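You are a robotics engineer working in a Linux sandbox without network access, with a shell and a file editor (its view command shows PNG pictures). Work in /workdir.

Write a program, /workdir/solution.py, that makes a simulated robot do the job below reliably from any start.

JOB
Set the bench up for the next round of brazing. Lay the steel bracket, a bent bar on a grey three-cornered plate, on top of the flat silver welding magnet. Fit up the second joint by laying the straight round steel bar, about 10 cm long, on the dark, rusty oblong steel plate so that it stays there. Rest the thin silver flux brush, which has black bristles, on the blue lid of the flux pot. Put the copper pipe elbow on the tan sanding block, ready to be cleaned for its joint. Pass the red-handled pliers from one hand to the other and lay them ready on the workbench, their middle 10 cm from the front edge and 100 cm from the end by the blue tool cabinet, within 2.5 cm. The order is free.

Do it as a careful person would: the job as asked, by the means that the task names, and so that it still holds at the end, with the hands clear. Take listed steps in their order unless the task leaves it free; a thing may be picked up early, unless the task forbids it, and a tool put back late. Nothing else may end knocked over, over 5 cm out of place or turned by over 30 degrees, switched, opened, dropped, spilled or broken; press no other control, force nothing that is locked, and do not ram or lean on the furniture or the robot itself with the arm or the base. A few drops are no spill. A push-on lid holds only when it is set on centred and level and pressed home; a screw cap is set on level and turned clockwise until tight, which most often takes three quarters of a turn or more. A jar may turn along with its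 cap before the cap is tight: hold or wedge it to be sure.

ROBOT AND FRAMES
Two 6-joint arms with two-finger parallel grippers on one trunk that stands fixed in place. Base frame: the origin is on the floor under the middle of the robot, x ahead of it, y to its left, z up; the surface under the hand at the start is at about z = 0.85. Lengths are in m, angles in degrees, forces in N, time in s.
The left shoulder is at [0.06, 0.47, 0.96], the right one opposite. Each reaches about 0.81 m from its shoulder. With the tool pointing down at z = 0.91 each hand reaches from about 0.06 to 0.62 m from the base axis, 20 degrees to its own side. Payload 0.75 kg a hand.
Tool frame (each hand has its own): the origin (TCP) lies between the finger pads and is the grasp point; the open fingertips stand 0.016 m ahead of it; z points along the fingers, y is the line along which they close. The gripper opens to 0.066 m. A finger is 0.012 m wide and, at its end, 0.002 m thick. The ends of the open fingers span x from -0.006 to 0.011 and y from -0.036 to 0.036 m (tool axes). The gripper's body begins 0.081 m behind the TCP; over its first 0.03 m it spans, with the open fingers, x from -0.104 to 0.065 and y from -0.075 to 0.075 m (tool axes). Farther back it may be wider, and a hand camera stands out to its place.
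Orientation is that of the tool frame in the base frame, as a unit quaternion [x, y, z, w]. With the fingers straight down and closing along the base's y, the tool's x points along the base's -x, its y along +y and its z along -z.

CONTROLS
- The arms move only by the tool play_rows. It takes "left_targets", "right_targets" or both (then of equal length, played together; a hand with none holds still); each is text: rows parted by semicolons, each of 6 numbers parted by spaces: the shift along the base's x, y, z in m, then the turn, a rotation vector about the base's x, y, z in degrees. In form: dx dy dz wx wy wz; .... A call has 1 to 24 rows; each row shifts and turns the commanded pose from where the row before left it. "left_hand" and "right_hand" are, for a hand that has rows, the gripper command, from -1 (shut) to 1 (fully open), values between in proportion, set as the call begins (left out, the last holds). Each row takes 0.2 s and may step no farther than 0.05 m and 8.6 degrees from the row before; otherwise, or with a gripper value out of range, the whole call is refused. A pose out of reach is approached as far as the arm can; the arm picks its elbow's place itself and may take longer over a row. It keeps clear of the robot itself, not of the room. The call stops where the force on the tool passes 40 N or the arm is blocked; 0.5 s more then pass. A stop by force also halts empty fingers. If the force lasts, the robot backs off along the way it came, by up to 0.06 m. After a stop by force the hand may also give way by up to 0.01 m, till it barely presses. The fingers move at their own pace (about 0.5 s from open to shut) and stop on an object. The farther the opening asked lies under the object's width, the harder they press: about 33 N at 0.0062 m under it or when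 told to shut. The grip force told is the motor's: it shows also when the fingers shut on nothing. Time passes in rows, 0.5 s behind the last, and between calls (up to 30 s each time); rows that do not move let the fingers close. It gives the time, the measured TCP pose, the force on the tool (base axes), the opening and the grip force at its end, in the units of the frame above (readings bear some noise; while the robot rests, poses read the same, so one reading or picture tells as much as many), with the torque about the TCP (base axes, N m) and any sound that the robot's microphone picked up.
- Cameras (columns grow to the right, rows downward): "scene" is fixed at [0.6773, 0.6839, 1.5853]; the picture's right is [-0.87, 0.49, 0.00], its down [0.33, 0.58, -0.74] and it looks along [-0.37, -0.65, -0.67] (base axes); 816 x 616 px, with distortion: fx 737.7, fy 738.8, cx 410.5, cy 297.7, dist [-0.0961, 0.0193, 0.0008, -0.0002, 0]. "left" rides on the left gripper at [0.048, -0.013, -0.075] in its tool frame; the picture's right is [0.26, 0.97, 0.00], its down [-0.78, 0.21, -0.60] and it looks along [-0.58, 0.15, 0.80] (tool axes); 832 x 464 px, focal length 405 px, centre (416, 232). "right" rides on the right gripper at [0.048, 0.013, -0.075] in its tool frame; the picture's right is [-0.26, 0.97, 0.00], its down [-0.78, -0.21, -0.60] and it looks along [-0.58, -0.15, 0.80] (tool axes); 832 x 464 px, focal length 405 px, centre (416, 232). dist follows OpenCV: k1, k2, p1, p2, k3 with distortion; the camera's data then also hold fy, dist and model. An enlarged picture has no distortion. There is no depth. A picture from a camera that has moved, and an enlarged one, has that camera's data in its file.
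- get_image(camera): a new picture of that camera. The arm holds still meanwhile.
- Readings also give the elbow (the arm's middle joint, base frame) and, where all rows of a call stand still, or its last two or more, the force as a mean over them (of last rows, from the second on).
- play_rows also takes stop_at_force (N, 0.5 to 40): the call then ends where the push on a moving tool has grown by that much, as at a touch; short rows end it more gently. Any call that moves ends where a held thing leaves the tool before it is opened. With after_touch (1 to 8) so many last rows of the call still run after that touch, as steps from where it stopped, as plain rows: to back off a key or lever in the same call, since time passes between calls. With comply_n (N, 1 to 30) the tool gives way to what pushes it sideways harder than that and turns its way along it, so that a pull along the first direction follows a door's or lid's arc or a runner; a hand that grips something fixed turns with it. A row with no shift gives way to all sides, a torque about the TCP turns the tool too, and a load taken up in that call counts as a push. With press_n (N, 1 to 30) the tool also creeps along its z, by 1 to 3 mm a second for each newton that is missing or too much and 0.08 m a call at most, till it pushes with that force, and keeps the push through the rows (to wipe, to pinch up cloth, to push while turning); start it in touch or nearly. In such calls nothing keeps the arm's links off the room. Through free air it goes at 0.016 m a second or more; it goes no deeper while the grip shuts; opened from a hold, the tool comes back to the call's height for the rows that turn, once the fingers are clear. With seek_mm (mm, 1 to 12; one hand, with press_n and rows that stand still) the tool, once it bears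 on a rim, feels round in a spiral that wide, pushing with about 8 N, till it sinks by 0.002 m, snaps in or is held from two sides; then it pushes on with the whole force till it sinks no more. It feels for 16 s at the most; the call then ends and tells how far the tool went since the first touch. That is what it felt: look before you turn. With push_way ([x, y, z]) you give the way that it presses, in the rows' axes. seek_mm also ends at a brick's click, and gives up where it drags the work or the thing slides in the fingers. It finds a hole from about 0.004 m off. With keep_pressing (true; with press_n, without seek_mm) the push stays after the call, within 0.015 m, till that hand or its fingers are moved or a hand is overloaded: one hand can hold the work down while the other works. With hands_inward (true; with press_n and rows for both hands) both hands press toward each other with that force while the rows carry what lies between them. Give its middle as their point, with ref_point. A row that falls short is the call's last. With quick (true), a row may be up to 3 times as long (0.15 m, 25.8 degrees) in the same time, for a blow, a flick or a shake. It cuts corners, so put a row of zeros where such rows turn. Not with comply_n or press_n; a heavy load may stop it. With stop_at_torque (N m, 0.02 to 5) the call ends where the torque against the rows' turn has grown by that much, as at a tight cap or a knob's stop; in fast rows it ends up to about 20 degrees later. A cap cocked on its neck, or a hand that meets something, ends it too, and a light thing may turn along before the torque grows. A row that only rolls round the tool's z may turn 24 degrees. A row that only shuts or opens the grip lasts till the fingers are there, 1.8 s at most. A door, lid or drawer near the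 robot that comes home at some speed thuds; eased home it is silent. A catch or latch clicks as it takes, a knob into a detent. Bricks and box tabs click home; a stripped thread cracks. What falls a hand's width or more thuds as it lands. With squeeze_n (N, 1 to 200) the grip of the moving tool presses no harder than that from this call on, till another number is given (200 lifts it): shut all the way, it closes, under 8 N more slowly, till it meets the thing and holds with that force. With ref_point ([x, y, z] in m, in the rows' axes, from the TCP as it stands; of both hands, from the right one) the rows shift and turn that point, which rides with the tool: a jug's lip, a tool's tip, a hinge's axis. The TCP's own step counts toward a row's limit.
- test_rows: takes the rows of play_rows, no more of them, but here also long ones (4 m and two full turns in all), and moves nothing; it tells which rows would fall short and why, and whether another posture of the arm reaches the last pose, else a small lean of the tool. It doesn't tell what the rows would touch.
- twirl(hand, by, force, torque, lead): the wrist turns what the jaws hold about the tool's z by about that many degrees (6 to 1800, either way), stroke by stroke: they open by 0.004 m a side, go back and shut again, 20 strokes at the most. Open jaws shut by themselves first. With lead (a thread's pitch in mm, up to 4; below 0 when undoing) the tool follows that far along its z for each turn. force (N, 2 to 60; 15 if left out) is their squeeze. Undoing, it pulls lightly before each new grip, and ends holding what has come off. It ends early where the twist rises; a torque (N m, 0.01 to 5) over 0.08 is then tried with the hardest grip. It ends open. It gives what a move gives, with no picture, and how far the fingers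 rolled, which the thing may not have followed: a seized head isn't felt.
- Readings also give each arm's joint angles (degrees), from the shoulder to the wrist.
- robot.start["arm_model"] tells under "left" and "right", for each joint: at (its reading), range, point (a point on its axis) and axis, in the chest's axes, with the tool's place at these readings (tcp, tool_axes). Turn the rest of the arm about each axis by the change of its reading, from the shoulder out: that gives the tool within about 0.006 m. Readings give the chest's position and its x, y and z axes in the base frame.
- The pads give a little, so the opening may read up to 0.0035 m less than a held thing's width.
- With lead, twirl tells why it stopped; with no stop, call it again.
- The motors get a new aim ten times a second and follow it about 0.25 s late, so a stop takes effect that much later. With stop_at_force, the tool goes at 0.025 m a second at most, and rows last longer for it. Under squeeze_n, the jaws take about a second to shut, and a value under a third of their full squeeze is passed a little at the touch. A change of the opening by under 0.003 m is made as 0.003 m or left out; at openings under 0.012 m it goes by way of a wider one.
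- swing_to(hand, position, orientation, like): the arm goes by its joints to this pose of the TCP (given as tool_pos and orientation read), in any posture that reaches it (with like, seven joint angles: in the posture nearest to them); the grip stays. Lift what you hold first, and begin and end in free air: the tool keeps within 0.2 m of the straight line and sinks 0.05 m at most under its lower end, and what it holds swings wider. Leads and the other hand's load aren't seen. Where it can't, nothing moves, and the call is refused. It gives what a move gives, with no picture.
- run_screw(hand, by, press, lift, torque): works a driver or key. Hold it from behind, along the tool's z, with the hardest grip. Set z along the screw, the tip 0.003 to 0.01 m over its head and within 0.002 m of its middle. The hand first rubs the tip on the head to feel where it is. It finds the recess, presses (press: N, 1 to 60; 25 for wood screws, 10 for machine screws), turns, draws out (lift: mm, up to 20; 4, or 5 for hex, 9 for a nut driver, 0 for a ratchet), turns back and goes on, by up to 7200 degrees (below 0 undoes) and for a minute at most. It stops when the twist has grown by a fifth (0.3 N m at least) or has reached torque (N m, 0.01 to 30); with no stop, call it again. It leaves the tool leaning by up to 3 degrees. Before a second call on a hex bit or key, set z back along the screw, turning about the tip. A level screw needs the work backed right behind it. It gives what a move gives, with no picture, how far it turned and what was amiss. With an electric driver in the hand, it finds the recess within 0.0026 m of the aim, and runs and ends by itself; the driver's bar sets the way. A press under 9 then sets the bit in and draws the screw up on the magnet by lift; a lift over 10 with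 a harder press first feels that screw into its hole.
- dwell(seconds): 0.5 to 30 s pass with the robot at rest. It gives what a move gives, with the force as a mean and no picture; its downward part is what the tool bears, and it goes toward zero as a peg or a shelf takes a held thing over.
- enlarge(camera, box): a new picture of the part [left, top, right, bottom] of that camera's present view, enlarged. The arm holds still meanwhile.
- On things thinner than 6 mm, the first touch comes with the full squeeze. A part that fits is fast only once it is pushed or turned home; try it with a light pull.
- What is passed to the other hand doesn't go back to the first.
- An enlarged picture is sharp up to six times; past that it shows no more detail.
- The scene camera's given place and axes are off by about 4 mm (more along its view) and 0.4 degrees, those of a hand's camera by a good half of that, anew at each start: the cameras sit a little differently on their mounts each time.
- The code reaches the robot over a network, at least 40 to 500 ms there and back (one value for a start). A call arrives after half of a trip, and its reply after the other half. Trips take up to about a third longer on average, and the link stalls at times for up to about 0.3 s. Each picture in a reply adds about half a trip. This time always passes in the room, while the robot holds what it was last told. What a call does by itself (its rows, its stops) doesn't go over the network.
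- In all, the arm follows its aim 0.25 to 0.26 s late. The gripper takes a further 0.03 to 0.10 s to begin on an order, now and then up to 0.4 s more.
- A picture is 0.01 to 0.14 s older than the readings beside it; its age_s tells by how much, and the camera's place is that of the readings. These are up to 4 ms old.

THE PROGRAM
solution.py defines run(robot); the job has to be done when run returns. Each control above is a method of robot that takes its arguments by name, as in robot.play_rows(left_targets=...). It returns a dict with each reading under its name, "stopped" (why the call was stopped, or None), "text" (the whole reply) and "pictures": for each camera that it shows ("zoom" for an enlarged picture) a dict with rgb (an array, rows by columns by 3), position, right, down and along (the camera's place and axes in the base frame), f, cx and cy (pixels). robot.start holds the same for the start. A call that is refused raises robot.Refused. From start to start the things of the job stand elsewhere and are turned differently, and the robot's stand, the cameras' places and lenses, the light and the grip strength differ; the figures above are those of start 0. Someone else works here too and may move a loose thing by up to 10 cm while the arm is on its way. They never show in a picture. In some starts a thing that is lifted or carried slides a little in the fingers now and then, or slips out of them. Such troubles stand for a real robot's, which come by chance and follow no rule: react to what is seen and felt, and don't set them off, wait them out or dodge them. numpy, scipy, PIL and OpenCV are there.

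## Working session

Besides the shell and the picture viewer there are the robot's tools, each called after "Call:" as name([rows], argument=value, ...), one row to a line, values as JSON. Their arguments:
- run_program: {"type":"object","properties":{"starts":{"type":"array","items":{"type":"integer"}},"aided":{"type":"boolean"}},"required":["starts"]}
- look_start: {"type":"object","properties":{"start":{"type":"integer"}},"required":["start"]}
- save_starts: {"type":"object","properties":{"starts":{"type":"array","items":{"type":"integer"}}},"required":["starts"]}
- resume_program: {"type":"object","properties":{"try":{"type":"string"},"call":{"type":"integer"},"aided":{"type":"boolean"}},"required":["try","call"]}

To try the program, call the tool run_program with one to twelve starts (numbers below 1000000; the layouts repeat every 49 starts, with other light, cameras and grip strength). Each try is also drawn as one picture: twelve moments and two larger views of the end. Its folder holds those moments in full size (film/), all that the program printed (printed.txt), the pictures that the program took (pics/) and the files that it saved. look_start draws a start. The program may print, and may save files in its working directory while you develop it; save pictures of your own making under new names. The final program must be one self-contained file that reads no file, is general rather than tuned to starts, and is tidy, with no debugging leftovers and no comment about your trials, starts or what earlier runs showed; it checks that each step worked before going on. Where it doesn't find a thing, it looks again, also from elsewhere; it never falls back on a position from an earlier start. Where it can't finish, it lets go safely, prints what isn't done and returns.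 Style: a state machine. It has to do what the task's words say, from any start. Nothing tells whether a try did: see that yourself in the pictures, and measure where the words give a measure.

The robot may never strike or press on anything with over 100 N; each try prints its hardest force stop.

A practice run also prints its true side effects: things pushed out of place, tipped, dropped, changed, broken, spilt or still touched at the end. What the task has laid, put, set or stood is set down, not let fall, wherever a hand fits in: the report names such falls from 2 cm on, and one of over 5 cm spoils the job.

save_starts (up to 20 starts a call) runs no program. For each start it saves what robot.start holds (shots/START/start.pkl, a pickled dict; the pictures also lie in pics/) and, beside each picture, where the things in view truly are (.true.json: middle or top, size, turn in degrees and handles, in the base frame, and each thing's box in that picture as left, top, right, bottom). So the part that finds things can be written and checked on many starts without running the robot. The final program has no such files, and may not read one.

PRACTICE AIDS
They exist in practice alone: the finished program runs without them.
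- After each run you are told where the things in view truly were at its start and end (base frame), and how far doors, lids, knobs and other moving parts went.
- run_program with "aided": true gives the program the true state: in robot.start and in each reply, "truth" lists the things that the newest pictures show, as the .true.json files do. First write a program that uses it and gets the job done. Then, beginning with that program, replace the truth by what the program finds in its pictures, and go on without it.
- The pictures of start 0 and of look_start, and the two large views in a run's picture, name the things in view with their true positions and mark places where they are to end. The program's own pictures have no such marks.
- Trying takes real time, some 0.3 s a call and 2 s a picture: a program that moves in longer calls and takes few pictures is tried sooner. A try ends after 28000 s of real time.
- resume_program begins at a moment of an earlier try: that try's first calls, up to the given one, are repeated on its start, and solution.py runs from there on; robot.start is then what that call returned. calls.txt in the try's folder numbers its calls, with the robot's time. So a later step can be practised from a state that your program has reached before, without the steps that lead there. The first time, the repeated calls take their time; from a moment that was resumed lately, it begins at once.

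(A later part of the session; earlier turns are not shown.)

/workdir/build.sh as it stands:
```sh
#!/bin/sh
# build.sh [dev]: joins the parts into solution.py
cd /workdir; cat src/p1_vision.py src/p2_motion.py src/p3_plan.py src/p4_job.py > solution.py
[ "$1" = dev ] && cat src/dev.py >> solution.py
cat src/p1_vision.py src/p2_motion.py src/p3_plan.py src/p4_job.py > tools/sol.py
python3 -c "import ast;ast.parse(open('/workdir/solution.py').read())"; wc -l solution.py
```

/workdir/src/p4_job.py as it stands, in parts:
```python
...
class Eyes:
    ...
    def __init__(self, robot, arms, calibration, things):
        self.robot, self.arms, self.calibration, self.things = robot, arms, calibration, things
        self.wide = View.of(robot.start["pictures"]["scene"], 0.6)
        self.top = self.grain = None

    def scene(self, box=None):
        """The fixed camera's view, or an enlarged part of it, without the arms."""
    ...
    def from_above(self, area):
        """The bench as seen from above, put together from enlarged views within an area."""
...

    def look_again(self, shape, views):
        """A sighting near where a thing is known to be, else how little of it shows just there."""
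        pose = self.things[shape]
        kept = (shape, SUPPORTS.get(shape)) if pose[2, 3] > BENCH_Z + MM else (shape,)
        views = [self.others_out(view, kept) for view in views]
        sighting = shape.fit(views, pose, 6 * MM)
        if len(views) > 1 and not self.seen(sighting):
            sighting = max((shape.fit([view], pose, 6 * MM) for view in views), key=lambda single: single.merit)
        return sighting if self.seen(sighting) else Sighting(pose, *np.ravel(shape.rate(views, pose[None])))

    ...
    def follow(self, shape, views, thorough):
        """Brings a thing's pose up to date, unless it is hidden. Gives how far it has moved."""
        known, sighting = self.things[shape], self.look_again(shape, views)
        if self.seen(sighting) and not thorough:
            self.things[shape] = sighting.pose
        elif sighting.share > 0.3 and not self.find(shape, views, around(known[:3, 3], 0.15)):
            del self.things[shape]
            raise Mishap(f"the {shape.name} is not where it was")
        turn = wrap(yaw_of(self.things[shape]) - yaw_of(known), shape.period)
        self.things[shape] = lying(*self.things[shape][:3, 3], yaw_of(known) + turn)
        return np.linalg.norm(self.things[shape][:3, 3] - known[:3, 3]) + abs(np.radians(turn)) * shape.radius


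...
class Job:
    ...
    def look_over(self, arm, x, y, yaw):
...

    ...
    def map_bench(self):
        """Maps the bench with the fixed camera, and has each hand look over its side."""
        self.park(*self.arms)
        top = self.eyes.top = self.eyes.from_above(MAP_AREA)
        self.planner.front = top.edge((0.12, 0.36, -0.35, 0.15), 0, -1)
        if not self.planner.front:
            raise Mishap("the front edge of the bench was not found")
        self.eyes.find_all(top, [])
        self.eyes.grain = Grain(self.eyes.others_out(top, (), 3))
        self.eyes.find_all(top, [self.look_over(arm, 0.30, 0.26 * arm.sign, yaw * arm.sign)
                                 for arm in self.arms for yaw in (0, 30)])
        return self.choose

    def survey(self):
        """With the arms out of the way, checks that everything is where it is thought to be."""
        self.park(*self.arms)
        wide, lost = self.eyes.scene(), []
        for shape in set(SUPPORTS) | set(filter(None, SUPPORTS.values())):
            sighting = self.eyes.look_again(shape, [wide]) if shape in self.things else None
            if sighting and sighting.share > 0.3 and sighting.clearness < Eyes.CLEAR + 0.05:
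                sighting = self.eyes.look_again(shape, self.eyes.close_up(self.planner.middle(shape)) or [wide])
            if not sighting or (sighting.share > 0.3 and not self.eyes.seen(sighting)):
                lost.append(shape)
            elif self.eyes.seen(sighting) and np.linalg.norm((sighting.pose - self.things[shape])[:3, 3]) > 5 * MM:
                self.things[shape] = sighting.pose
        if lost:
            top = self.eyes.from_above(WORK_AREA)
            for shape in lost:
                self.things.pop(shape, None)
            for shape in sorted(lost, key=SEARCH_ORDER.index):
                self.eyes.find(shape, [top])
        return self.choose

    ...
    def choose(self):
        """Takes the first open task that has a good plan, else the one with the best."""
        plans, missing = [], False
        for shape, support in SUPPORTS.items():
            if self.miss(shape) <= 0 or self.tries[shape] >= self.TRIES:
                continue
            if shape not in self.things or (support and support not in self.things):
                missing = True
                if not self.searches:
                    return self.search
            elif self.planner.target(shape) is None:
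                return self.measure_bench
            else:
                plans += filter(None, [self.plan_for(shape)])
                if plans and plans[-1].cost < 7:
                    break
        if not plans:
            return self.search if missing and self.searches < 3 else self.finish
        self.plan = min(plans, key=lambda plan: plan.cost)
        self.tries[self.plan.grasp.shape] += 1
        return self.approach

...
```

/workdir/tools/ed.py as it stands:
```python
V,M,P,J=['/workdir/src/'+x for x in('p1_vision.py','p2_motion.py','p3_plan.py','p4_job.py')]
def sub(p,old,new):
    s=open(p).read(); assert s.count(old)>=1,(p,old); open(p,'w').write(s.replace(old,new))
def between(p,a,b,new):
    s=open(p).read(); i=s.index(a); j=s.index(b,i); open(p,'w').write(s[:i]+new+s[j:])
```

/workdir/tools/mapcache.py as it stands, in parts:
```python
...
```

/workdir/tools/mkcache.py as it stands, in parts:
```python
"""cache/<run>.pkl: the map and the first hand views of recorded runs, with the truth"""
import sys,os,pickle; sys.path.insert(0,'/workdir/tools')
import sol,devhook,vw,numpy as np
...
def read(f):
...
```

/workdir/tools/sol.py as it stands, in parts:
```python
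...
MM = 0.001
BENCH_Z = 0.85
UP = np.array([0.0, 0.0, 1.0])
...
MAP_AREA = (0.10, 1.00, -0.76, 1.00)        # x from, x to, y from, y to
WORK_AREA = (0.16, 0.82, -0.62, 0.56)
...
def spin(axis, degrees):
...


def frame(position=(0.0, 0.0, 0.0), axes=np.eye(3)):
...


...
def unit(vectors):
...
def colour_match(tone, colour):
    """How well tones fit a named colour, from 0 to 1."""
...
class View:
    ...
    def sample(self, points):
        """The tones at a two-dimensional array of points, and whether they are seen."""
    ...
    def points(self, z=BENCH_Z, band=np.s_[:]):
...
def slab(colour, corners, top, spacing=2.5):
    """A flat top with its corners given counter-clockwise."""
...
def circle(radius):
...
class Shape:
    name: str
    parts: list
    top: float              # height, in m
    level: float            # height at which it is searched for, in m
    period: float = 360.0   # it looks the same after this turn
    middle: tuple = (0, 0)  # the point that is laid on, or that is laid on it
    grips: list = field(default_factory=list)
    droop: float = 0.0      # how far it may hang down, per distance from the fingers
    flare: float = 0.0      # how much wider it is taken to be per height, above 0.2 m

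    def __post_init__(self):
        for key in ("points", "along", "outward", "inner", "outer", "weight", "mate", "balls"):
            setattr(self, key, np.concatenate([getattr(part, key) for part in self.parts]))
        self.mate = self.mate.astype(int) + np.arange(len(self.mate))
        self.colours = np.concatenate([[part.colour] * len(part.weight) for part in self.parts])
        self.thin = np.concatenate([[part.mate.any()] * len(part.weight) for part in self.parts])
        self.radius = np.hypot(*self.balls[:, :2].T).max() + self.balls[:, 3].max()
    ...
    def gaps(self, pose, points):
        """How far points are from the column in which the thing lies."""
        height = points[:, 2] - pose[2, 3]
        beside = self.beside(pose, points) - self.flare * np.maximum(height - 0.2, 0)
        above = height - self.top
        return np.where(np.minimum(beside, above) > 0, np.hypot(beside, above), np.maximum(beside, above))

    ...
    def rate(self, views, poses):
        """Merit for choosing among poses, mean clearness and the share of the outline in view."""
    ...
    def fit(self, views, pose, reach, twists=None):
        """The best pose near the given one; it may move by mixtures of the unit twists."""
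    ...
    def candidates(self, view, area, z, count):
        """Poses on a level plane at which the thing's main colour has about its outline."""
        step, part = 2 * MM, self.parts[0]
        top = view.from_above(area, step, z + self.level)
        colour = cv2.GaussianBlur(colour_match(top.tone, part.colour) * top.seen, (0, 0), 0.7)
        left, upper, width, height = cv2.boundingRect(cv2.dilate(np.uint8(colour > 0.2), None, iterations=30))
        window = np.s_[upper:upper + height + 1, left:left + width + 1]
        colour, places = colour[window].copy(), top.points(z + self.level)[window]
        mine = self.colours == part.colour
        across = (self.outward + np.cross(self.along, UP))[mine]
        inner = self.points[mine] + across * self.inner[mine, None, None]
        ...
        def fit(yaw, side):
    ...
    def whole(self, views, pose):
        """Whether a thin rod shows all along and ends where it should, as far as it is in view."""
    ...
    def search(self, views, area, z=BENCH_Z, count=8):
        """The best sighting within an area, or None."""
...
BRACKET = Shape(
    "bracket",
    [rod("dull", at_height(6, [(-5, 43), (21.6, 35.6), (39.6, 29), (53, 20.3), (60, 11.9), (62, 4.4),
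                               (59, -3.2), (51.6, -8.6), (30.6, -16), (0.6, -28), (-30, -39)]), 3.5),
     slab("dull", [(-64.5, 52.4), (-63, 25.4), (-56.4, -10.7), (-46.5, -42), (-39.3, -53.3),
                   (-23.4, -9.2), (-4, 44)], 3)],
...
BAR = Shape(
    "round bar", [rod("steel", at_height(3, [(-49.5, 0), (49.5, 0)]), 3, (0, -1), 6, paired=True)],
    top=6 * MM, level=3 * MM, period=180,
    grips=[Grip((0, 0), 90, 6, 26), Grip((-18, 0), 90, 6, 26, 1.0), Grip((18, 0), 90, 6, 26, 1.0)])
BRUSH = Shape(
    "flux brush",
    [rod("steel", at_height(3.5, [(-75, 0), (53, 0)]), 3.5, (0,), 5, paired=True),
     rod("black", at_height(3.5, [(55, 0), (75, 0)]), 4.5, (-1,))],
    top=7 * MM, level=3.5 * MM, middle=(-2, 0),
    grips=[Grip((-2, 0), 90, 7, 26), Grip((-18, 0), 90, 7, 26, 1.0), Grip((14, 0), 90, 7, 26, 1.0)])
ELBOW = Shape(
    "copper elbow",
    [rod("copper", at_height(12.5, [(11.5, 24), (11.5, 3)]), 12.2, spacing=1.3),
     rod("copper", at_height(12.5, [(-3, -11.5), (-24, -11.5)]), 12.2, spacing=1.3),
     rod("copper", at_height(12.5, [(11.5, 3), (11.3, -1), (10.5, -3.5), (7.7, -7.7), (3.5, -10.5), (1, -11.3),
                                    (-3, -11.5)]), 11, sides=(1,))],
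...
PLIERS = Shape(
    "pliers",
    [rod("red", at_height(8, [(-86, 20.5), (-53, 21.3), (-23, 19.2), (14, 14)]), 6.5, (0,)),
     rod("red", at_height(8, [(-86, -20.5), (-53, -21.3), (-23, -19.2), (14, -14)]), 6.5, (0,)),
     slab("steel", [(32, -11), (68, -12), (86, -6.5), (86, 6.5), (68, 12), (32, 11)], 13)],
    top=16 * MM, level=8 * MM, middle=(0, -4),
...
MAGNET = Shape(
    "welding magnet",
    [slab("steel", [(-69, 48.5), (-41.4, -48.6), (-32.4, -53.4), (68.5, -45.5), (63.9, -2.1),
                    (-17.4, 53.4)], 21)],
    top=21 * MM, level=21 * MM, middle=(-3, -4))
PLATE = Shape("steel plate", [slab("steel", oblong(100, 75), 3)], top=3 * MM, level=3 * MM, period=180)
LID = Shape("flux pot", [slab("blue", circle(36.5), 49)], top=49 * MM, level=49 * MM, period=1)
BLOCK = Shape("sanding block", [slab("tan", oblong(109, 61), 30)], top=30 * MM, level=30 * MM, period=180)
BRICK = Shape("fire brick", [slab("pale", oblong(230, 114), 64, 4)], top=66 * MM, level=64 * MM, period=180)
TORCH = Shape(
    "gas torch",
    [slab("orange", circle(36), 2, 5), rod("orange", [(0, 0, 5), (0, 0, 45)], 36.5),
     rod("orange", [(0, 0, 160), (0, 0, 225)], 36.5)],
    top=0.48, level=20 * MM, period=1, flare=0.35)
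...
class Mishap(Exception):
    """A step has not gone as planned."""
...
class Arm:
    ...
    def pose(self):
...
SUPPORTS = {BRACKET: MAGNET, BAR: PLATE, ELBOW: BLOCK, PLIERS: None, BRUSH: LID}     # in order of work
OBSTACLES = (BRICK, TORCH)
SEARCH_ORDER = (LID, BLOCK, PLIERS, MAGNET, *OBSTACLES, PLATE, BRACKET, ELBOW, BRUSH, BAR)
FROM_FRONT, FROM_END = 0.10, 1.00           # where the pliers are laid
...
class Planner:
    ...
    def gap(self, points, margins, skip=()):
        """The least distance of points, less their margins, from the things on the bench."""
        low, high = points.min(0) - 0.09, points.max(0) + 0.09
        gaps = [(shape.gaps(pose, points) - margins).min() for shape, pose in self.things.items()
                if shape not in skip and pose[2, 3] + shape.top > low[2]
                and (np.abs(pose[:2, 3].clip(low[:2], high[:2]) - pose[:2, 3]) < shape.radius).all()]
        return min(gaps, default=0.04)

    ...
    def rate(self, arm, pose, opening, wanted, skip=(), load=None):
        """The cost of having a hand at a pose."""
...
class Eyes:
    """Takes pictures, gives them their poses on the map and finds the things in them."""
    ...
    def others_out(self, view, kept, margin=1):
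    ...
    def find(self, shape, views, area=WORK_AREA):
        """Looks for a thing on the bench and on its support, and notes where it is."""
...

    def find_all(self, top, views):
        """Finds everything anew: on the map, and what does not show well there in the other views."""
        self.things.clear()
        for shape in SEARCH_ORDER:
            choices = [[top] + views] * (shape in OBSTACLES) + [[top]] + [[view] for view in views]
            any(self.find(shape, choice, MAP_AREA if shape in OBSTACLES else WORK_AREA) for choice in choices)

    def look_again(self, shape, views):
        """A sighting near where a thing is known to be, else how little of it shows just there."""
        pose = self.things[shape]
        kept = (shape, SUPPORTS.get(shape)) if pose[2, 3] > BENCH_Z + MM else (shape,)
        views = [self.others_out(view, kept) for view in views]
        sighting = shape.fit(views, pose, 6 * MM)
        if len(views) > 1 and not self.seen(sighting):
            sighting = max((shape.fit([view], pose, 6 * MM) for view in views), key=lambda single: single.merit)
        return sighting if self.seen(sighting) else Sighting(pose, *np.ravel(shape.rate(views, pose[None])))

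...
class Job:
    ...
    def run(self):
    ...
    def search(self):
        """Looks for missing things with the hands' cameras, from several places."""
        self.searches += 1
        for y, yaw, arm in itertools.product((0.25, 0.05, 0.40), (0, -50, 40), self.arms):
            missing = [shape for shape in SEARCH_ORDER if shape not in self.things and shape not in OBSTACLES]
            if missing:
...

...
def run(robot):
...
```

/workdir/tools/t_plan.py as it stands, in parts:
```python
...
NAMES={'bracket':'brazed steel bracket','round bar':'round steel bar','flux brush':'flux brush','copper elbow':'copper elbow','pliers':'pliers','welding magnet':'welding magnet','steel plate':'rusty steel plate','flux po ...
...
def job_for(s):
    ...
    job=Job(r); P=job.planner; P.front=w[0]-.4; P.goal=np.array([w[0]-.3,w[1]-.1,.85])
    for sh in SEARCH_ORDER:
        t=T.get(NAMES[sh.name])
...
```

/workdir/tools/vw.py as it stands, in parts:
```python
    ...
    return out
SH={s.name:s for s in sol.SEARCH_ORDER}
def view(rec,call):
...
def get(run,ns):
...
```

View /tmp/vw.png

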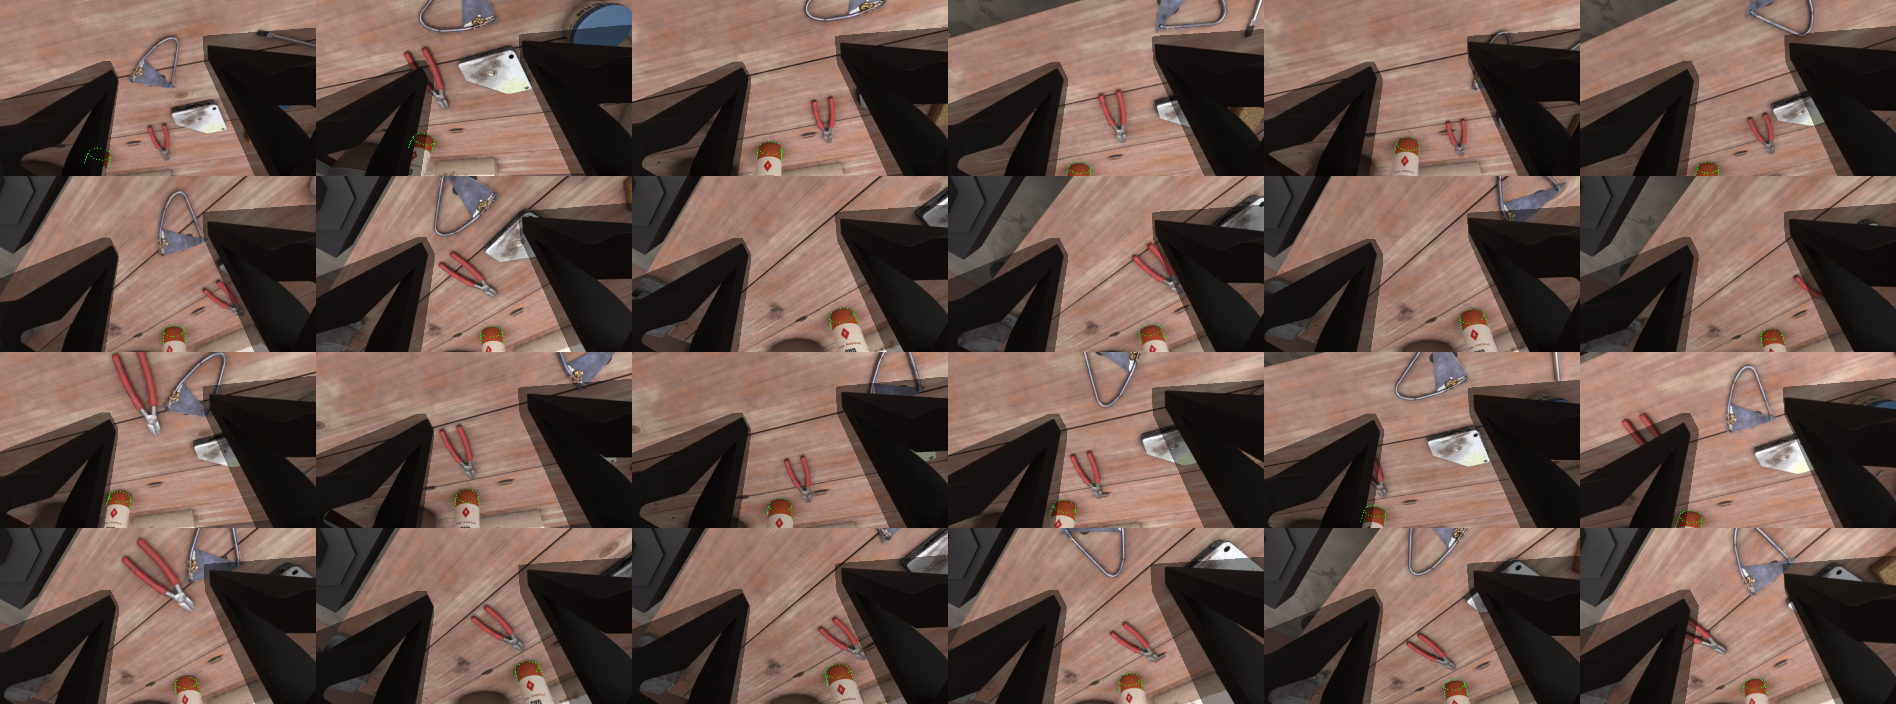

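```bash
cd /workdir && cat > /tmp/e8.py <<'EOF'
import sys; sys.path.insert(0,'/workdir/tools')
from ed import *
s=open(V).read(); i=s.index('TORCH = Shape('); open(V,'w').write(s[:i]+'''TORCH = Shape("gas torch", [slab("orange", circle(42), 2, 5)], top=0.48, level=2 * MM, period=1, flare=0.35)
''')
sub(P,'''OBSTACLES = (BRICK, TORCH)
SEARCH_ORDER = (LID, BLOCK, PLIERS, MAGNET, *OBSTACLES, PLATE, BRACKET, ELBOW, BRUSH, BAR)''','''SEARCH_ORDER = (LID, BLOCK, PLIERS, MAGNET, BRICK, PLATE, BRACKET, ELBOW, BRUSH, BAR)''')
between(J,'''    def find_all(self''','''    def look_again(self''','''    def find_torch(self, views):
        """The torch stands where the views show the bands of its bottle orange, and nothing beside it."""
        spots = np.dstack(np.meshgrid(np.arange(*MAP_AREA[:2], 6 * MM), np.arange(*MAP_AREA[2:], 6 * MM), BENCH_Z))
        on = [(33, turn, height, 1, -1) for turn in (-65, -30, 0, 30, 65) for height in (12, 30, 180, 205)]
        off = [(46, turn, height, -2, 0) for turn in (-90, -45, 0, 45, 90) for height in (0, 190) if
               abs(turn) == 90 or not height]
        votes = 0.0
        for view, (radius, turn, height, orange, wood) in itertools.product(views, on + off):
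            outward = unit((view.position - spots) * (1, 1, 0)) @ spin("z", turn)
            tone, seen = view.sample(spots + (radius * outward + height * UP) * MM)
            votes = votes + seen * (orange * colour_match(tone, "orange") + wood * colour_match(tone, "wood"))
        if votes.max() > 3.5:
            self.things[TORCH] = frame(spots[np.unravel_index(votes.argmax(), votes.shape)])

    def find_all(self, top, views):
        """Finds everything anew: on the map, and what does not show well there in the other views."""
        self.things.clear()
        self.find_torch([top] + views)
        for shape in SEARCH_ORDER:
            any(self.find(shape, [view]) for view in [top] + views)

''')
sub(J,'''if shape not in self.things and shape not in OBSTACLES]''','''if shape not in self.things and shape is not BRICK]''')
sub('/workdir/tools/vw.py','SH={s.name:s for s in sol.SEARCH_ORDER}','SH={s.name:s for s in (*sol.SEARCH_ORDER,sol.TORCH)}')
sub('/workdir/tools/t_plan.py','for sh in SEARCH_ORDER:','for sh in (*SEARCH_ORDER,TORCH):')
EOF
python3 /tmp/e8.py; ./build.sh dev; cat > tools/t_cache.py <<'EOF'
import sys,glob,time; sys.path.insert(0,'/workdir/tools')
from mkcache import read
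from sol import *
from t_plan import NAMES
for f in sorted(glob.glob('/workdir/cache/*'))[int(sys.argv[1])::2]:
    top,views,T=read(f); E=Eyes.__new__(Eyes); E.things={}; E.find_all(top,views); line='%-12s'%f[15:-4]; w=np.array(T['workbench top']['top'])
    for sh in SEARCH_ORDER:
        t=T.get(NAMES[sh.name])
        if sh in E.things:
            c=E.look_again(sh,[top]).clearness; d=np.linalg.norm(E.things[sh][:2,3]-t['centre'][:2]) if t else 0
            line+=' %s %2.0f%s'%(sh.name.split()[-1][:3],c*100,'!' if d>.025 else '')
        else: line+=' %s --'%sh.name.split()[-1][:3]
        if sh in (ELBOW,BRUSH,BAR,PLATE):
            g=sh.search([E.others_out(top,())],WORK_AREA); line+='/%2.0f'%(g.clearness*100 if g and g.share>.3 else 0)
    print(line,*[((E.things[s][:2,3]-w[:2])*1000).round() if s in E.things else '--' for s in (TORCH,BRICK)],flush=True)
EOF
(python3 tools/t_cache.py 0 & python3 tools/t_cache.py 1; wait) | sort
```

```text
1805 solution.py
016_start2   pot 82 blo 73 pli 75 mag 75 bri 72 pla 79/ 9 bra 66 elb 80/41 bru 76/ 0 bar 83/ 0 [  70. -404.] [ 39. 397.]
016_start20  pot 81 blo -- pli 78 mag 75 bri 63 pla  0/16 bra 67 elb --/34 bru 71/ 0 bar --/ 0 [  58. -402.] [ 26. 259.]
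016_start23  pot 83 blo 74 pli 77 mag 78 bri 74 pla 77/19 bra 63 elb 80/26 bru 81/44 bar 74/ 0 [  64. -382.] [139. 348.]
016_start5   pot 82 blo 75 pli 77 mag 77 bri 71 pla 80/ 8 bra 72 elb 80/31 bru 81/ 0 bar 82/ 0 [  76. -408.] [ 38. 413.]
016_start7   pot 82 blo 76 pli 79 mag 76 bri 69 pla 73/10 bra 61 elb 64/38 bru 72/ 0 bar 74/ 0 [  88. -408.] [ 49. 431.]
016_start8   pot 82 blo 76 pli 79 mag 78 bri 75 pla 74/41 bra 64 elb 72/30 bru 79/65 bar 67/61 [  70. -394.] [140. 341.]
017_start10  pot 82 blo 77 pli 80 mag 81 bri -- pla 75/42 bra 68 elb 77/30 bru 74/64 bar 70/54 [  70. -400.] --
017_start11  pot 82 blo 78 pli 79 mag 78 bri 78 pla 75/ 7 bra 68 elb 79/40 bru 78/ 0 bar 71/ 0 [  82. -402.] [100. 341.]
017_start13  pot 81 blo 73 pli 77 mag 77 bri 70 pla 81/19 bra 70 elb 79/41 bru 78/ 0 bar 81/ 0 [  64. -406.] [215. 339.]
017_start14  pot 82 blo 77 pli 78 mag 79 bri 75 pla 77/ 6 bra 65 elb 64/42 bru 79/ 0 bar 79/ 0 [  70. -396.] [ 37. 299.]
017_start17  pot 84 blo 79 pli 79 mag 83 bri -- pla 78/53 bra 71 elb 76/30 bru 78/ 0 bar 76/38 [  70. -400.] --
017_start18  pot 82 blo 78 pli 77 mag 81 bri 74 pla 77/14 bra 66 elb 79/26 bru 78/ 0 bar 72/ 0 [  74. -398.] [  5. 341.]
017_start22  pot 81 blo 74 pli 74 mag 78 bri -- pla 80/41 bra 69 elb 77/21 bru 66/ 0 bar 82/42 [  64. -400.] --
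017_start9   pot 81 blo 76 pli 77 mag 78 bri 76 pla 78/17 bra 69 elb 80/33 bru 81/ 0 bar 78/ 0 [  68. -408.] [ 37. 309.]
018_start12  pot 83 blo 74 pli 75 mag 77 bri 73 pla 78/38 bra 69 elb 81/28 bru 69/ 0 bar 78/ 0 [  64. -388.] [156. 345.]
018_start15  pot 83 blo 75 pli 78 mag 80 bri 72 pla 76/ 6 bra 70 elb 70/50 bru 71/ 0 bar 79/ 0 [  76. -408.] [138. 339.]
018_start16  pot 81 blo 75 pli 80 mag 80 bri 66 pla 74/16 bra 68 elb 78/41 bru 75/ 0 bar 73/ 0 [  64. -394.] [ 37. 290.]
018_start19  pot 83 blo 80 pli 78 mag 82 bri 71 pla 75/ 9 bra 69 elb 78/28 bru 76/ 0 bar 75/ 0 [  76. -400.] [161. 339.]
018_start21  pot 82 blo 76 pli 76 mag 77 bri 75 pla 77/ 5 bra 68 elb 80/28 bru 68/ 0 bar 79/ 0 [  58. -400.] [131. 342.]
018_start24  pot 81 blo 74 pli 75 mag 76 bri 74 pla 80/ 9 bra 63 elb 79/36 bru 71/ 0 bar 75/ 0 [  70. -418.] [113. 333.]
018_start25  pot 81 blo 73 pli 79 mag 72 bri 58 pla 70/23 bra 70 elb 71/36 bru 78/ 0 bar 70/ 0 [  62. -404.] [ 88. 319.]
018_start26  pot 81 blo 75 pli 76 mag 77 bri 74 pla 78/ 7 bra 66 elb 82/32 bru 74/ 0 bar 73/ 0 [  64. -408.] [ 90. 340.]
018_start27  pot 82 blo 77 pli 80 mag 82 bri 77 pla 75/ 9 bra 70 elb 75/33 bru 73/44 bar 78/ 0 [  64. -406.] [216. 338.]
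018_start28  pot 80 blo 72 pli 79 mag 75 bri 74 pla 73/32 bra 64 elb 64/31 bru 71/ 0 bar 76/ 0 [  62. -402.] [ 40. 298.]
018_start30  pot 82 blo 76 pli 77 mag 80 bri 71 pla 80/16 bra 67 elb 79/35 bru 79/54 bar 76/ 0 [  62. -408.] [106. 336.]
018_start32  pot 81 blo 76 pli 80 mag 77 bri 74 pla 75/16 bra 65 elb 67/37 bru 78/ 0 bar 75/ 0 [  70. -394.] [109. 348.]
```

```bash
cd /workdir && cat > /tmp/e9.py <<'EOF'
import sys; sys.path.insert(0,'/workdir/tools')
from ed import *
sub(V,'''top=0.48, level=2 * MM, period=1, flare=0.35)''','''top=0.24, level=2 * MM, period=1, crown=0.24)''')
sub(V,'''    flare: float = 0.0      # how much wider it is taken to be per height, above 0.2 m''','''    crown: float = 0.0      # height of slender parts over its top, which may stand out sideways''')
sub(V,'''        height = points[:, 2] - pose[2, 3]
        beside = self.beside(pose, points) - self.flare * np.maximum(height - 0.2, 0)
        above = height - self.top
''','''        above = points[:, 2] - pose[2, 3] - self.top - self.crown
        beside = self.beside(pose, points) - 0.42 * np.clip(above + self.crown, 0, self.crown)
''')
sub(P,'''pose[2, 3] + shape.top > low[2]''','''pose[2, 3] + shape.top + shape.crown > low[2]''')
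sub(J,'''        """Finds everything anew: on the map, and what does not show well there in the other views."""
        self.things.clear()
        self.find_torch([top] + views)
        for shape in SEARCH_ORDER:
            any(self.find(shape, [view]) for view in [top] + views)
''','''        """Finds everything anew: in all views together, or else in one of them."""
        self.things.clear()
        self.find_torch(views)
        for shape in SEARCH_ORDER:
            any(self.find(shape, choice) for choice in [views] + [[view] for view in views if len(views) > 1])
''')
sub(J,'def find_all(self, top, views):','def find_all(self, views):')
sub(J,'self.eyes.find_all(top, [])','self.eyes.find_all([top])')
sub(J,'''        self.eyes.find_all(top, [self.look_over(arm, 0.30, 0.26 * arm.sign, yaw * arm.sign)
                                 for arm in self.arms for yaw in (0, 30)])''','''        self.eyes.find_all([top] + [self.look_over(arm, 0.30, 0.26 * arm.sign, yaw * arm.sign)
                                    for arm in self.arms for yaw in (0, 30)])''')
sub(J,'''        self.top = self.grain = None
''','''        self.top = self.grain = None
        self.refuted = []       # (shape, position) for each time that a close look has found nothing
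''')
sub(J,'''            del self.things[shape]
            raise Mishap(f"the {shape.name} is not where it was")''','''            self.refuted.append((shape, self.things.pop(shape)[:3, 3]))
            raise Mishap(f"the {shape.name} is not where it was")''')
sub(J,'''    def look_again(self, shape, views):''','''    def find_anew(self, shapes):
        """Looks for lost things with the fixed camera, but not where a close look has refuted them."""
        top = self.from_above(WORK_AREA)
        for shape in shapes:
            self.things.pop(shape, None)
        for shape in sorted(shapes, key=SEARCH_ORDER.index):
            if self.find(shape, [top]) and any(other is shape and np.linalg.norm(self.things[shape][:3, 3] - spot) < 8 * MM
                                               for other, spot in self.refuted):
                del self.things[shape]

    def look_again(self, shape, views):''')
between(J,'''            top = self.eyes.from_above(WORK_AREA)
            for shape in lost:''','''        return self.choose

    def search''','''            self.eyes.find_anew(lost)
''')
sub(J,'missing and self.searches < 3','missing and self.searches < 4')
sub('/workdir/tools/t_cache.py','E.find_all(top,views);','t0=time.time(); E.find_all([top]+views); t0=time.time()-t0;')
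sub('/workdir/tools/t_cache.py',"c=E.look_again(sh,[top]).clearness;","c=E.look_again(sh,[top]+views).clearness;")
sub('/workdir/tools/t_cache.py',"g=sh.search([E.others_out(top,())],WORK_AREA);","g=sh.search([E.others_out(v,()) for v in [top]+views],WORK_AREA) if sh in (BAR,BRUSH) else None;")
sub('/workdir/tools/t_cache.py',"print(line,","print(line,'%.0fs'%t0,")
EOF
python3 /tmp/e9.py; ./build.sh dev; (python3 tools/t_cache.py 0 & python3 tools/t_cache.py 1; wait) | sort > /tmp/tc.txt; cat /tmp/tc.txt
```

```text
1811 solution.py
Still running in the background as job /tmp/bash_jobs.1000/4bf2a794ae5f (pid 14128).
```

```bash
cat /tmp/tc.txt
```

```text
016_start2   pot 81 blo 68 pli 77 mag 75 bri 56 pla 76/ 0 bra 66 elb 78/ 0 bru 76/ 0 bar 79/ 0 45s [  70. -404.] [ 39. 394.]
016_start20  pot 79 blo 67 pli 73 mag 76 bri 54 pla 73/ 0 bra 66 elb 68/ 0 bru 71/28 bar 73/37 48s [  58. -402.] [ 26. 262.]
016_start23  pot 83 blo 73 pli 77 mag 78 bri 61 pla 74/ 0 bra 62 elb 74/ 0 bru 81/46 bar 75/ 0 50s [  64. -382.] [138. 347.]
016_start5   pot 82 blo 75 pli 77 mag 77 bri 64 pla 76/ 0 bra 72 elb 77/ 0 bru 81/55 bar 81/44 41s [  76. -408.] [ 38. 411.]
016_start7   pot 82 blo 76 pli 77 mag 76 bri 55 pla 74/ 0 bra 62 elb 65/ 0 bru 72/ 0 bar 74/ 0 54s [  88. -408.] [ 49. 430.]
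016_start8   pot 82 blo 76 pli 77 mag 78 bri 65 pla 73/ 0 bra 64 elb 71/ 0 bru 79/56 bar 67/ 0 44s [  70. -394.] [139. 341.]
017_start10  pot 82 blo 71 pli 77 mag 81 bri 65 pla 73/ 0 bra 68 elb 75/ 0 bru 65/60 bar 70/ 0 55s [  70. -400.] [186. 340.]
017_start11  pot 82 blo 78 pli 79 mag 78 bri 67 pla 73/ 0 bra 69 elb 74/ 0 bru 78/32 bar 74/36 57s [  82. -402.] [ 99. 341.]
017_start13  pot 81 blo 68 pli 73 mag 77 bri 70 pla 73/ 0 bra 67 elb 72/ 0 bru 77/ 0 bar 78/ 0 53s [  64. -406.] [215. 339.]
017_start14  pot 81 blo 77 pli 80 mag 78 bri 68 pla 77/ 0 bra 65 elb 68/ 0 bru 79/ 0 bar 79/ 0 57s [  70. -396.] [ 37. 299.]
017_start17  pot 84 blo 78 pli 76 mag 83 bri -- pla 72/ 0 bra 70 elb 72/ 0 bru 76/ 0 bar 71/23 58s [  70. -400.] --
017_start18  pot 81 blo 78 pli 76 mag 81 bri 63 pla 78/ 0 bra 64 elb 76/ 0 bru 78/ 0 bar 71/ 0 52s [  74. -398.] [  4. 341.]
017_start22  pot 81 blo 66 pli 73 mag 78 bri 66 pla 74/ 0 bra 66 elb 76/ 0 bru 67/ 0 bar 78/ 0 49s [  64. -400.] [188. 345.]
017_start9   pot 81 blo 76 pli 77 mag 77 bri 61 pla 78/ 0 bra 66 elb 80/ 0 bru 80/ 0 bar 73/ 0 46s [  68. -408.] [ 37. 309.]
018_start12  pot 83 blo 74 pli 75 mag 75 bri 60 pla 75/ 0 bra 65 elb 73/ 0 bru 69/43 bar 78/43 88s [  64. -388.] [156. 345.]
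018_start15  pot 83 blo 75 pli 78 mag 79 bri 61 pla 73/ 0 bra 68 elb 70/ 0 bru 71/42 bar 79/42 95s [  76. -408.] [137. 340.]
018_start16  pot 81 blo 75 pli 77 mag 79 bri 62 pla 75/ 0 bra 67 elb 74/ 0 bru 75/40 bar 73/38 93s [  64. -394.] [ 37. 291.]
018_start19  pot 83 blo 74 pli 77 mag 82 bri 61 pla 76/ 0 bra 68 elb 74/ 0 bru 75/ 0 bar 76/ 0 93s [  76. -400.] [161. 339.]
018_start21  pot 81 blo 72 pli 73 mag 77 bri 52 pla 73/ 0 bra 66 elb 73/ 0 bru 68/56 bar 78/54 61s [  58. -400.] [131. 341.]
018_start24  pot 79 blo 74 pli 76 mag 76 bri 62 pla 78/ 0 bra 62 elb 71/ 0 bru 71/35 bar 76/ 0 59s [  70. -418.] [113. 332.]
018_start25  pot 81 blo 74 pli 78 mag 76 bri 51 pla 70/ 0 bra 69 elb 68/ 0 bru 77/27 bar 73/ 0 70s [  62. -404.] [ 88. 319.]
018_start26  pot 81 blo 75 pli 76 mag 78 bri 66 pla 78/ 0 bra 67 elb 77/ 0 bru 73/36 bar 73/43 69s [  64. -408.] [ 90. 340.]
018_start27  pot 81 blo 68 pli 76 mag 82 bri 71 pla 68/ 0 bra 69 elb 73/ 0 bru 73/31 bar 75/ 0 84s [  64. -406.] [215. 338.]
018_start28  pot 80 blo 72 pli 75 mag 76 bri 67 pla 76/ 0 bra 64 elb 66/ 0 bru 72/ 0 bar 72/ 0 97s [  62. -402.] [ 40. 298.]
018_start30  pot 82 blo 76 pli 76 mag 78 bri 59 pla 77/ 0 bra 67 elb 77/ 0 bru 79/39 bar 75/ 0 97s [  62. -408.] [105. 335.]
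018_start32  pot 81 blo 76 pli 76 mag 76 bri 66 pla 77/ 0 bra 64 elb 67/ 0 bru 78/35 bar 75/31 107s [  70. -394.] [108. 348.]
```

```bash
cd /workdir && cat > /tmp/e10.py <<'EOF'
import sys; sys.path.insert(0,'/workdir/tools')
from ed import *
between(V,'''        sightings = [self.fit(views, pose, 4 * MM) for view in views''','''

@dataclass
class Sighting''','''        poses = [self.fit([view], pose, 4 * MM).pose for view in views for pose in self.candidates(view, area, z, count)]
        poses = np.array([pose for pose in poses if z > BENCH_Z or self.whole(views, pose)])
        return self.fit(views, poses[self.rate(views, poses)[0].argmax()], 2 * MM) if len(poses) else None
''')
EOF
python3 /tmp/e10.py; ./build.sh dev; cat > /tmp/prof.py <<'EOF'
import sys,cProfile,pstats; sys.path.insert(0,'/workdir/tools')
from mkcache import read
from sol import *
top,views,T=read('/workdir/cache/018_start32.pkl'); E=Eyes.__new__(Eyes); E.things={}
cProfile.run('E.find_all([top]+views)','/tmp/p.prof'); pstats.Stats('/tmp/p.prof').sort_stats('cumtime').print_stats(18)
EOF
python3 /tmp/prof.py | tail -24 | cut -c1-130
```

```text
1811 solution.py
   Ordered by: cumulative time
   List reduced from 199 to 18 due to restriction <18>

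   ncalls  tottime  percall  cumtime  percall filename:lineno(function)
        1    0.000    0.000   60.872   60.872 {built-in method builtins.exec}
        1    0.000    0.000   60.871   60.871 <string>:1(<module>)
        1    0.000    0.000   60.871   60.871 /workdir/tools/sol.py:1426(find_all)
       20    0.000    0.000   58.785    2.939 /workdir/tools/sol.py:1431(<genexpr>)
   593/13    0.001    0.000   58.785    4.522 {built-in method builtins.any}
       10    0.025    0.003   58.785    5.878 /workdir/tools/sol.py:1395(find)
       14    0.031    0.002   58.134    4.152 /workdir/tools/sol.py:557(search)
       70    0.778    0.011   47.263    0.675 /workdir/tools/sol.py:519(candidates)
     6010    1.558    0.000   36.288    0.006 /workdir/tools/sol.py:534(fit)
     6010   31.724    0.005   31.724    0.005 {filter2D}
     4453    1.954    0.000    9.733    0.002 /workdir/tools/sol.py:473(evidence)
      322    0.569    0.002    9.669    0.030 /workdir/tools/sol.py:501(fit)
     2698    0.158    0.000    8.938    0.003 /workdir/tools/sol.py:493(rate)
     9261    0.241    0.000    5.183    0.001 /workdir/tools/sol.py:157(sample)
       70    0.005    0.000    3.488    0.050 /workdir/tools/sol.py:167(from_above)
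       70    0.802    0.011    3.466    0.050 /workdir/tools/sol.py:200(paste)
    51364    3.354    0.000    3.354    0.000 {method 'reduce' of 'numpy.ufunc' objects}
      312    2.000    0.006    3.200    0.010 /workdir/tools/sol.py:452(beside)
```

```bash
cd /workdir && cat > /tmp/e11.py <<'EOF'
import sys; sys.path.insert(0,'/workdir/tools')
from ed import *
sub(V,'''        step, part = 2 * MM, self.parts[0]''','''        step, part = np.clip(self.top / 6, 2 * MM, 4 * MM), self.parts[0]''')
sub('/workdir/tools/t_cache.py',"if sh in (ELBOW,BRUSH,BAR,PLATE):","if 0:")
EOF
python3 /tmp/e11.py; ./build.sh dev; (python3 tools/t_cache.py 0 & python3 tools/t_cache.py 1; wait) | sort > /tmp/tc.txt; cat /tmp/tc.txt
```

```text
1811 solution.py
016_start2   pot 81 blo 68 pli 77 mag 75 bri 56 pla 76 bra 67 elb 78 bru 76 bar 79 23s [  70. -404.] [ 39. 394.]
016_start20  pot 79 blo 67 pli 73 mag 76 bri 54 pla 73 bra 66 elb 66 bru 71 bar 73 24s [  58. -402.] [ 26. 262.]
016_start23  pot 83 blo 73 pli 77 mag 78 bri 61 pla 74 bra 62 elb 74 bru 81 bar 75 25s [  64. -382.] [138. 347.]
016_start5   pot 82 blo 75 pli 77 mag 77 bri 64 pla 76 bra 72 elb 77 bru 81 bar 81 22s [  76. -408.] [ 38. 411.]
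016_start7   pot 82 blo 76 pli 77 mag 76 bri 55 pla 74 bra 62 elb 64 bru 72 bar 74 25s [  88. -408.] [ 49. 430.]
016_start8   pot 82 blo 76 pli 77 mag 78 bri 65 pla 73 bra 64 elb 71 bru 79 bar 67 22s [  70. -394.] [140. 341.]
017_start10  pot 82 blo 71 pli 77 mag 81 bri -- pla 73 bra 68 elb 75 bru 65 bar 70 24s [  70. -400.] --
017_start11  pot 82 blo 78 pli 79 mag 78 bri 68 pla 74 bra 69 elb 74 bru 78 bar 74 24s [  82. -402.] [ 99. 341.]
017_start13  pot 81 blo 68 pli 73 mag 77 bri 70 pla 73 bra 67 elb 72 bru 77 bar 78 22s [  64. -406.] [215. 340.]
017_start14  pot 81 blo 77 pli 80 mag 78 bri 68 pla 77 bra 65 elb 68 bru 79 bar 79 22s [  70. -396.] [ 37. 299.]
017_start17  pot 84 blo 77 pli 76 mag 83 bri -- pla 72 bra 70 elb 72 bru 76 bar 71 23s [  70. -400.] --
017_start18  pot 81 blo 78 pli 76 mag 81 bri 63 pla 77 bra 64 elb 75 bru 78 bar 71 21s [  74. -398.] [  4. 341.]
017_start22  pot 81 blo 66 pli 73 mag 78 bri 66 pla 74 bra 66 elb 76 bru 67 bar 78 23s [  64. -400.] [188. 345.]
017_start9   pot 81 blo 76 pli 77 mag 77 bri 61 pla 78 bra 66 elb 80 bru 80 bar 73 23s [  68. -408.] [ 37. 309.]
018_start12  pot 82 blo 74 pli 75 mag 75 bri 60 pla 76 bra 65 elb 73 bru 69 bar 78 38s [  64. -388.] [156. 345.]
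018_start15  pot 83 blo 76 pli 78 mag 79 bri 61 pla 73 bra 68 elb 70 bru 72 bar 79 37s [  76. -408.] [137. 339.]
018_start16  pot 81 blo 75 pli 77 mag 79 bri 62 pla 75 bra 67 elb 74 bru 75 bar 73 38s [  64. -394.] [ 37. 291.]
018_start19  pot 83 blo 74 pli 77 mag 82 bri 61 pla 76 bra 68 elb 74 bru 75 bar 76 38s [  76. -400.] [161. 339.]
018_start21  pot 81 blo 72 pli 73 mag 77 bri 52 pla 72 bra 66 elb 73 bru 68 bar 78 47s [  58. -400.] [131. 338.]
018_start24  pot 79 blo 74 pli 76 mag 76 bri 62 pla 78 bra 62 elb 71 bru 71 bar 76 46s [  70. -418.] [113. 332.]
018_start25  pot 81 blo 74 pli 78 mag 76 bri 51 pla 70 bra 69 elb 68 bru 72 bar 73 43s [  62. -404.] [ 88. 319.]
018_start26  pot 81 blo 75 pli 76 mag 78 bri 66 pla 76 bra 67 elb 77 bru 73 bar 73 41s [  64. -408.] [ 90. 340.]
018_start27  pot 81 blo 67 pli 76 mag 82 bri 71 pla 68 bra 69 elb 73 bru 73 bar 75 46s [  64. -406.] [216. 338.]
018_start28  pot 80 blo 72 pli 75 mag 76 bri 67 pla 76 bra 64 elb 67 bru 67 bar 72 52s [  62. -402.] [ 40. 298.]
018_start30  pot 82 blo 76 pli 76 mag 78 bri 59 pla 77 bra 67 elb 77 bru 79 bar 75 44s [  62. -408.] [105. 335.]
018_start32  pot 81 blo 75 pli 76 mag 76 bri 66 pla 77 bra 64 elb 67 bru 78 bar 75 45s [  70. -394.] [108. 348.]
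```

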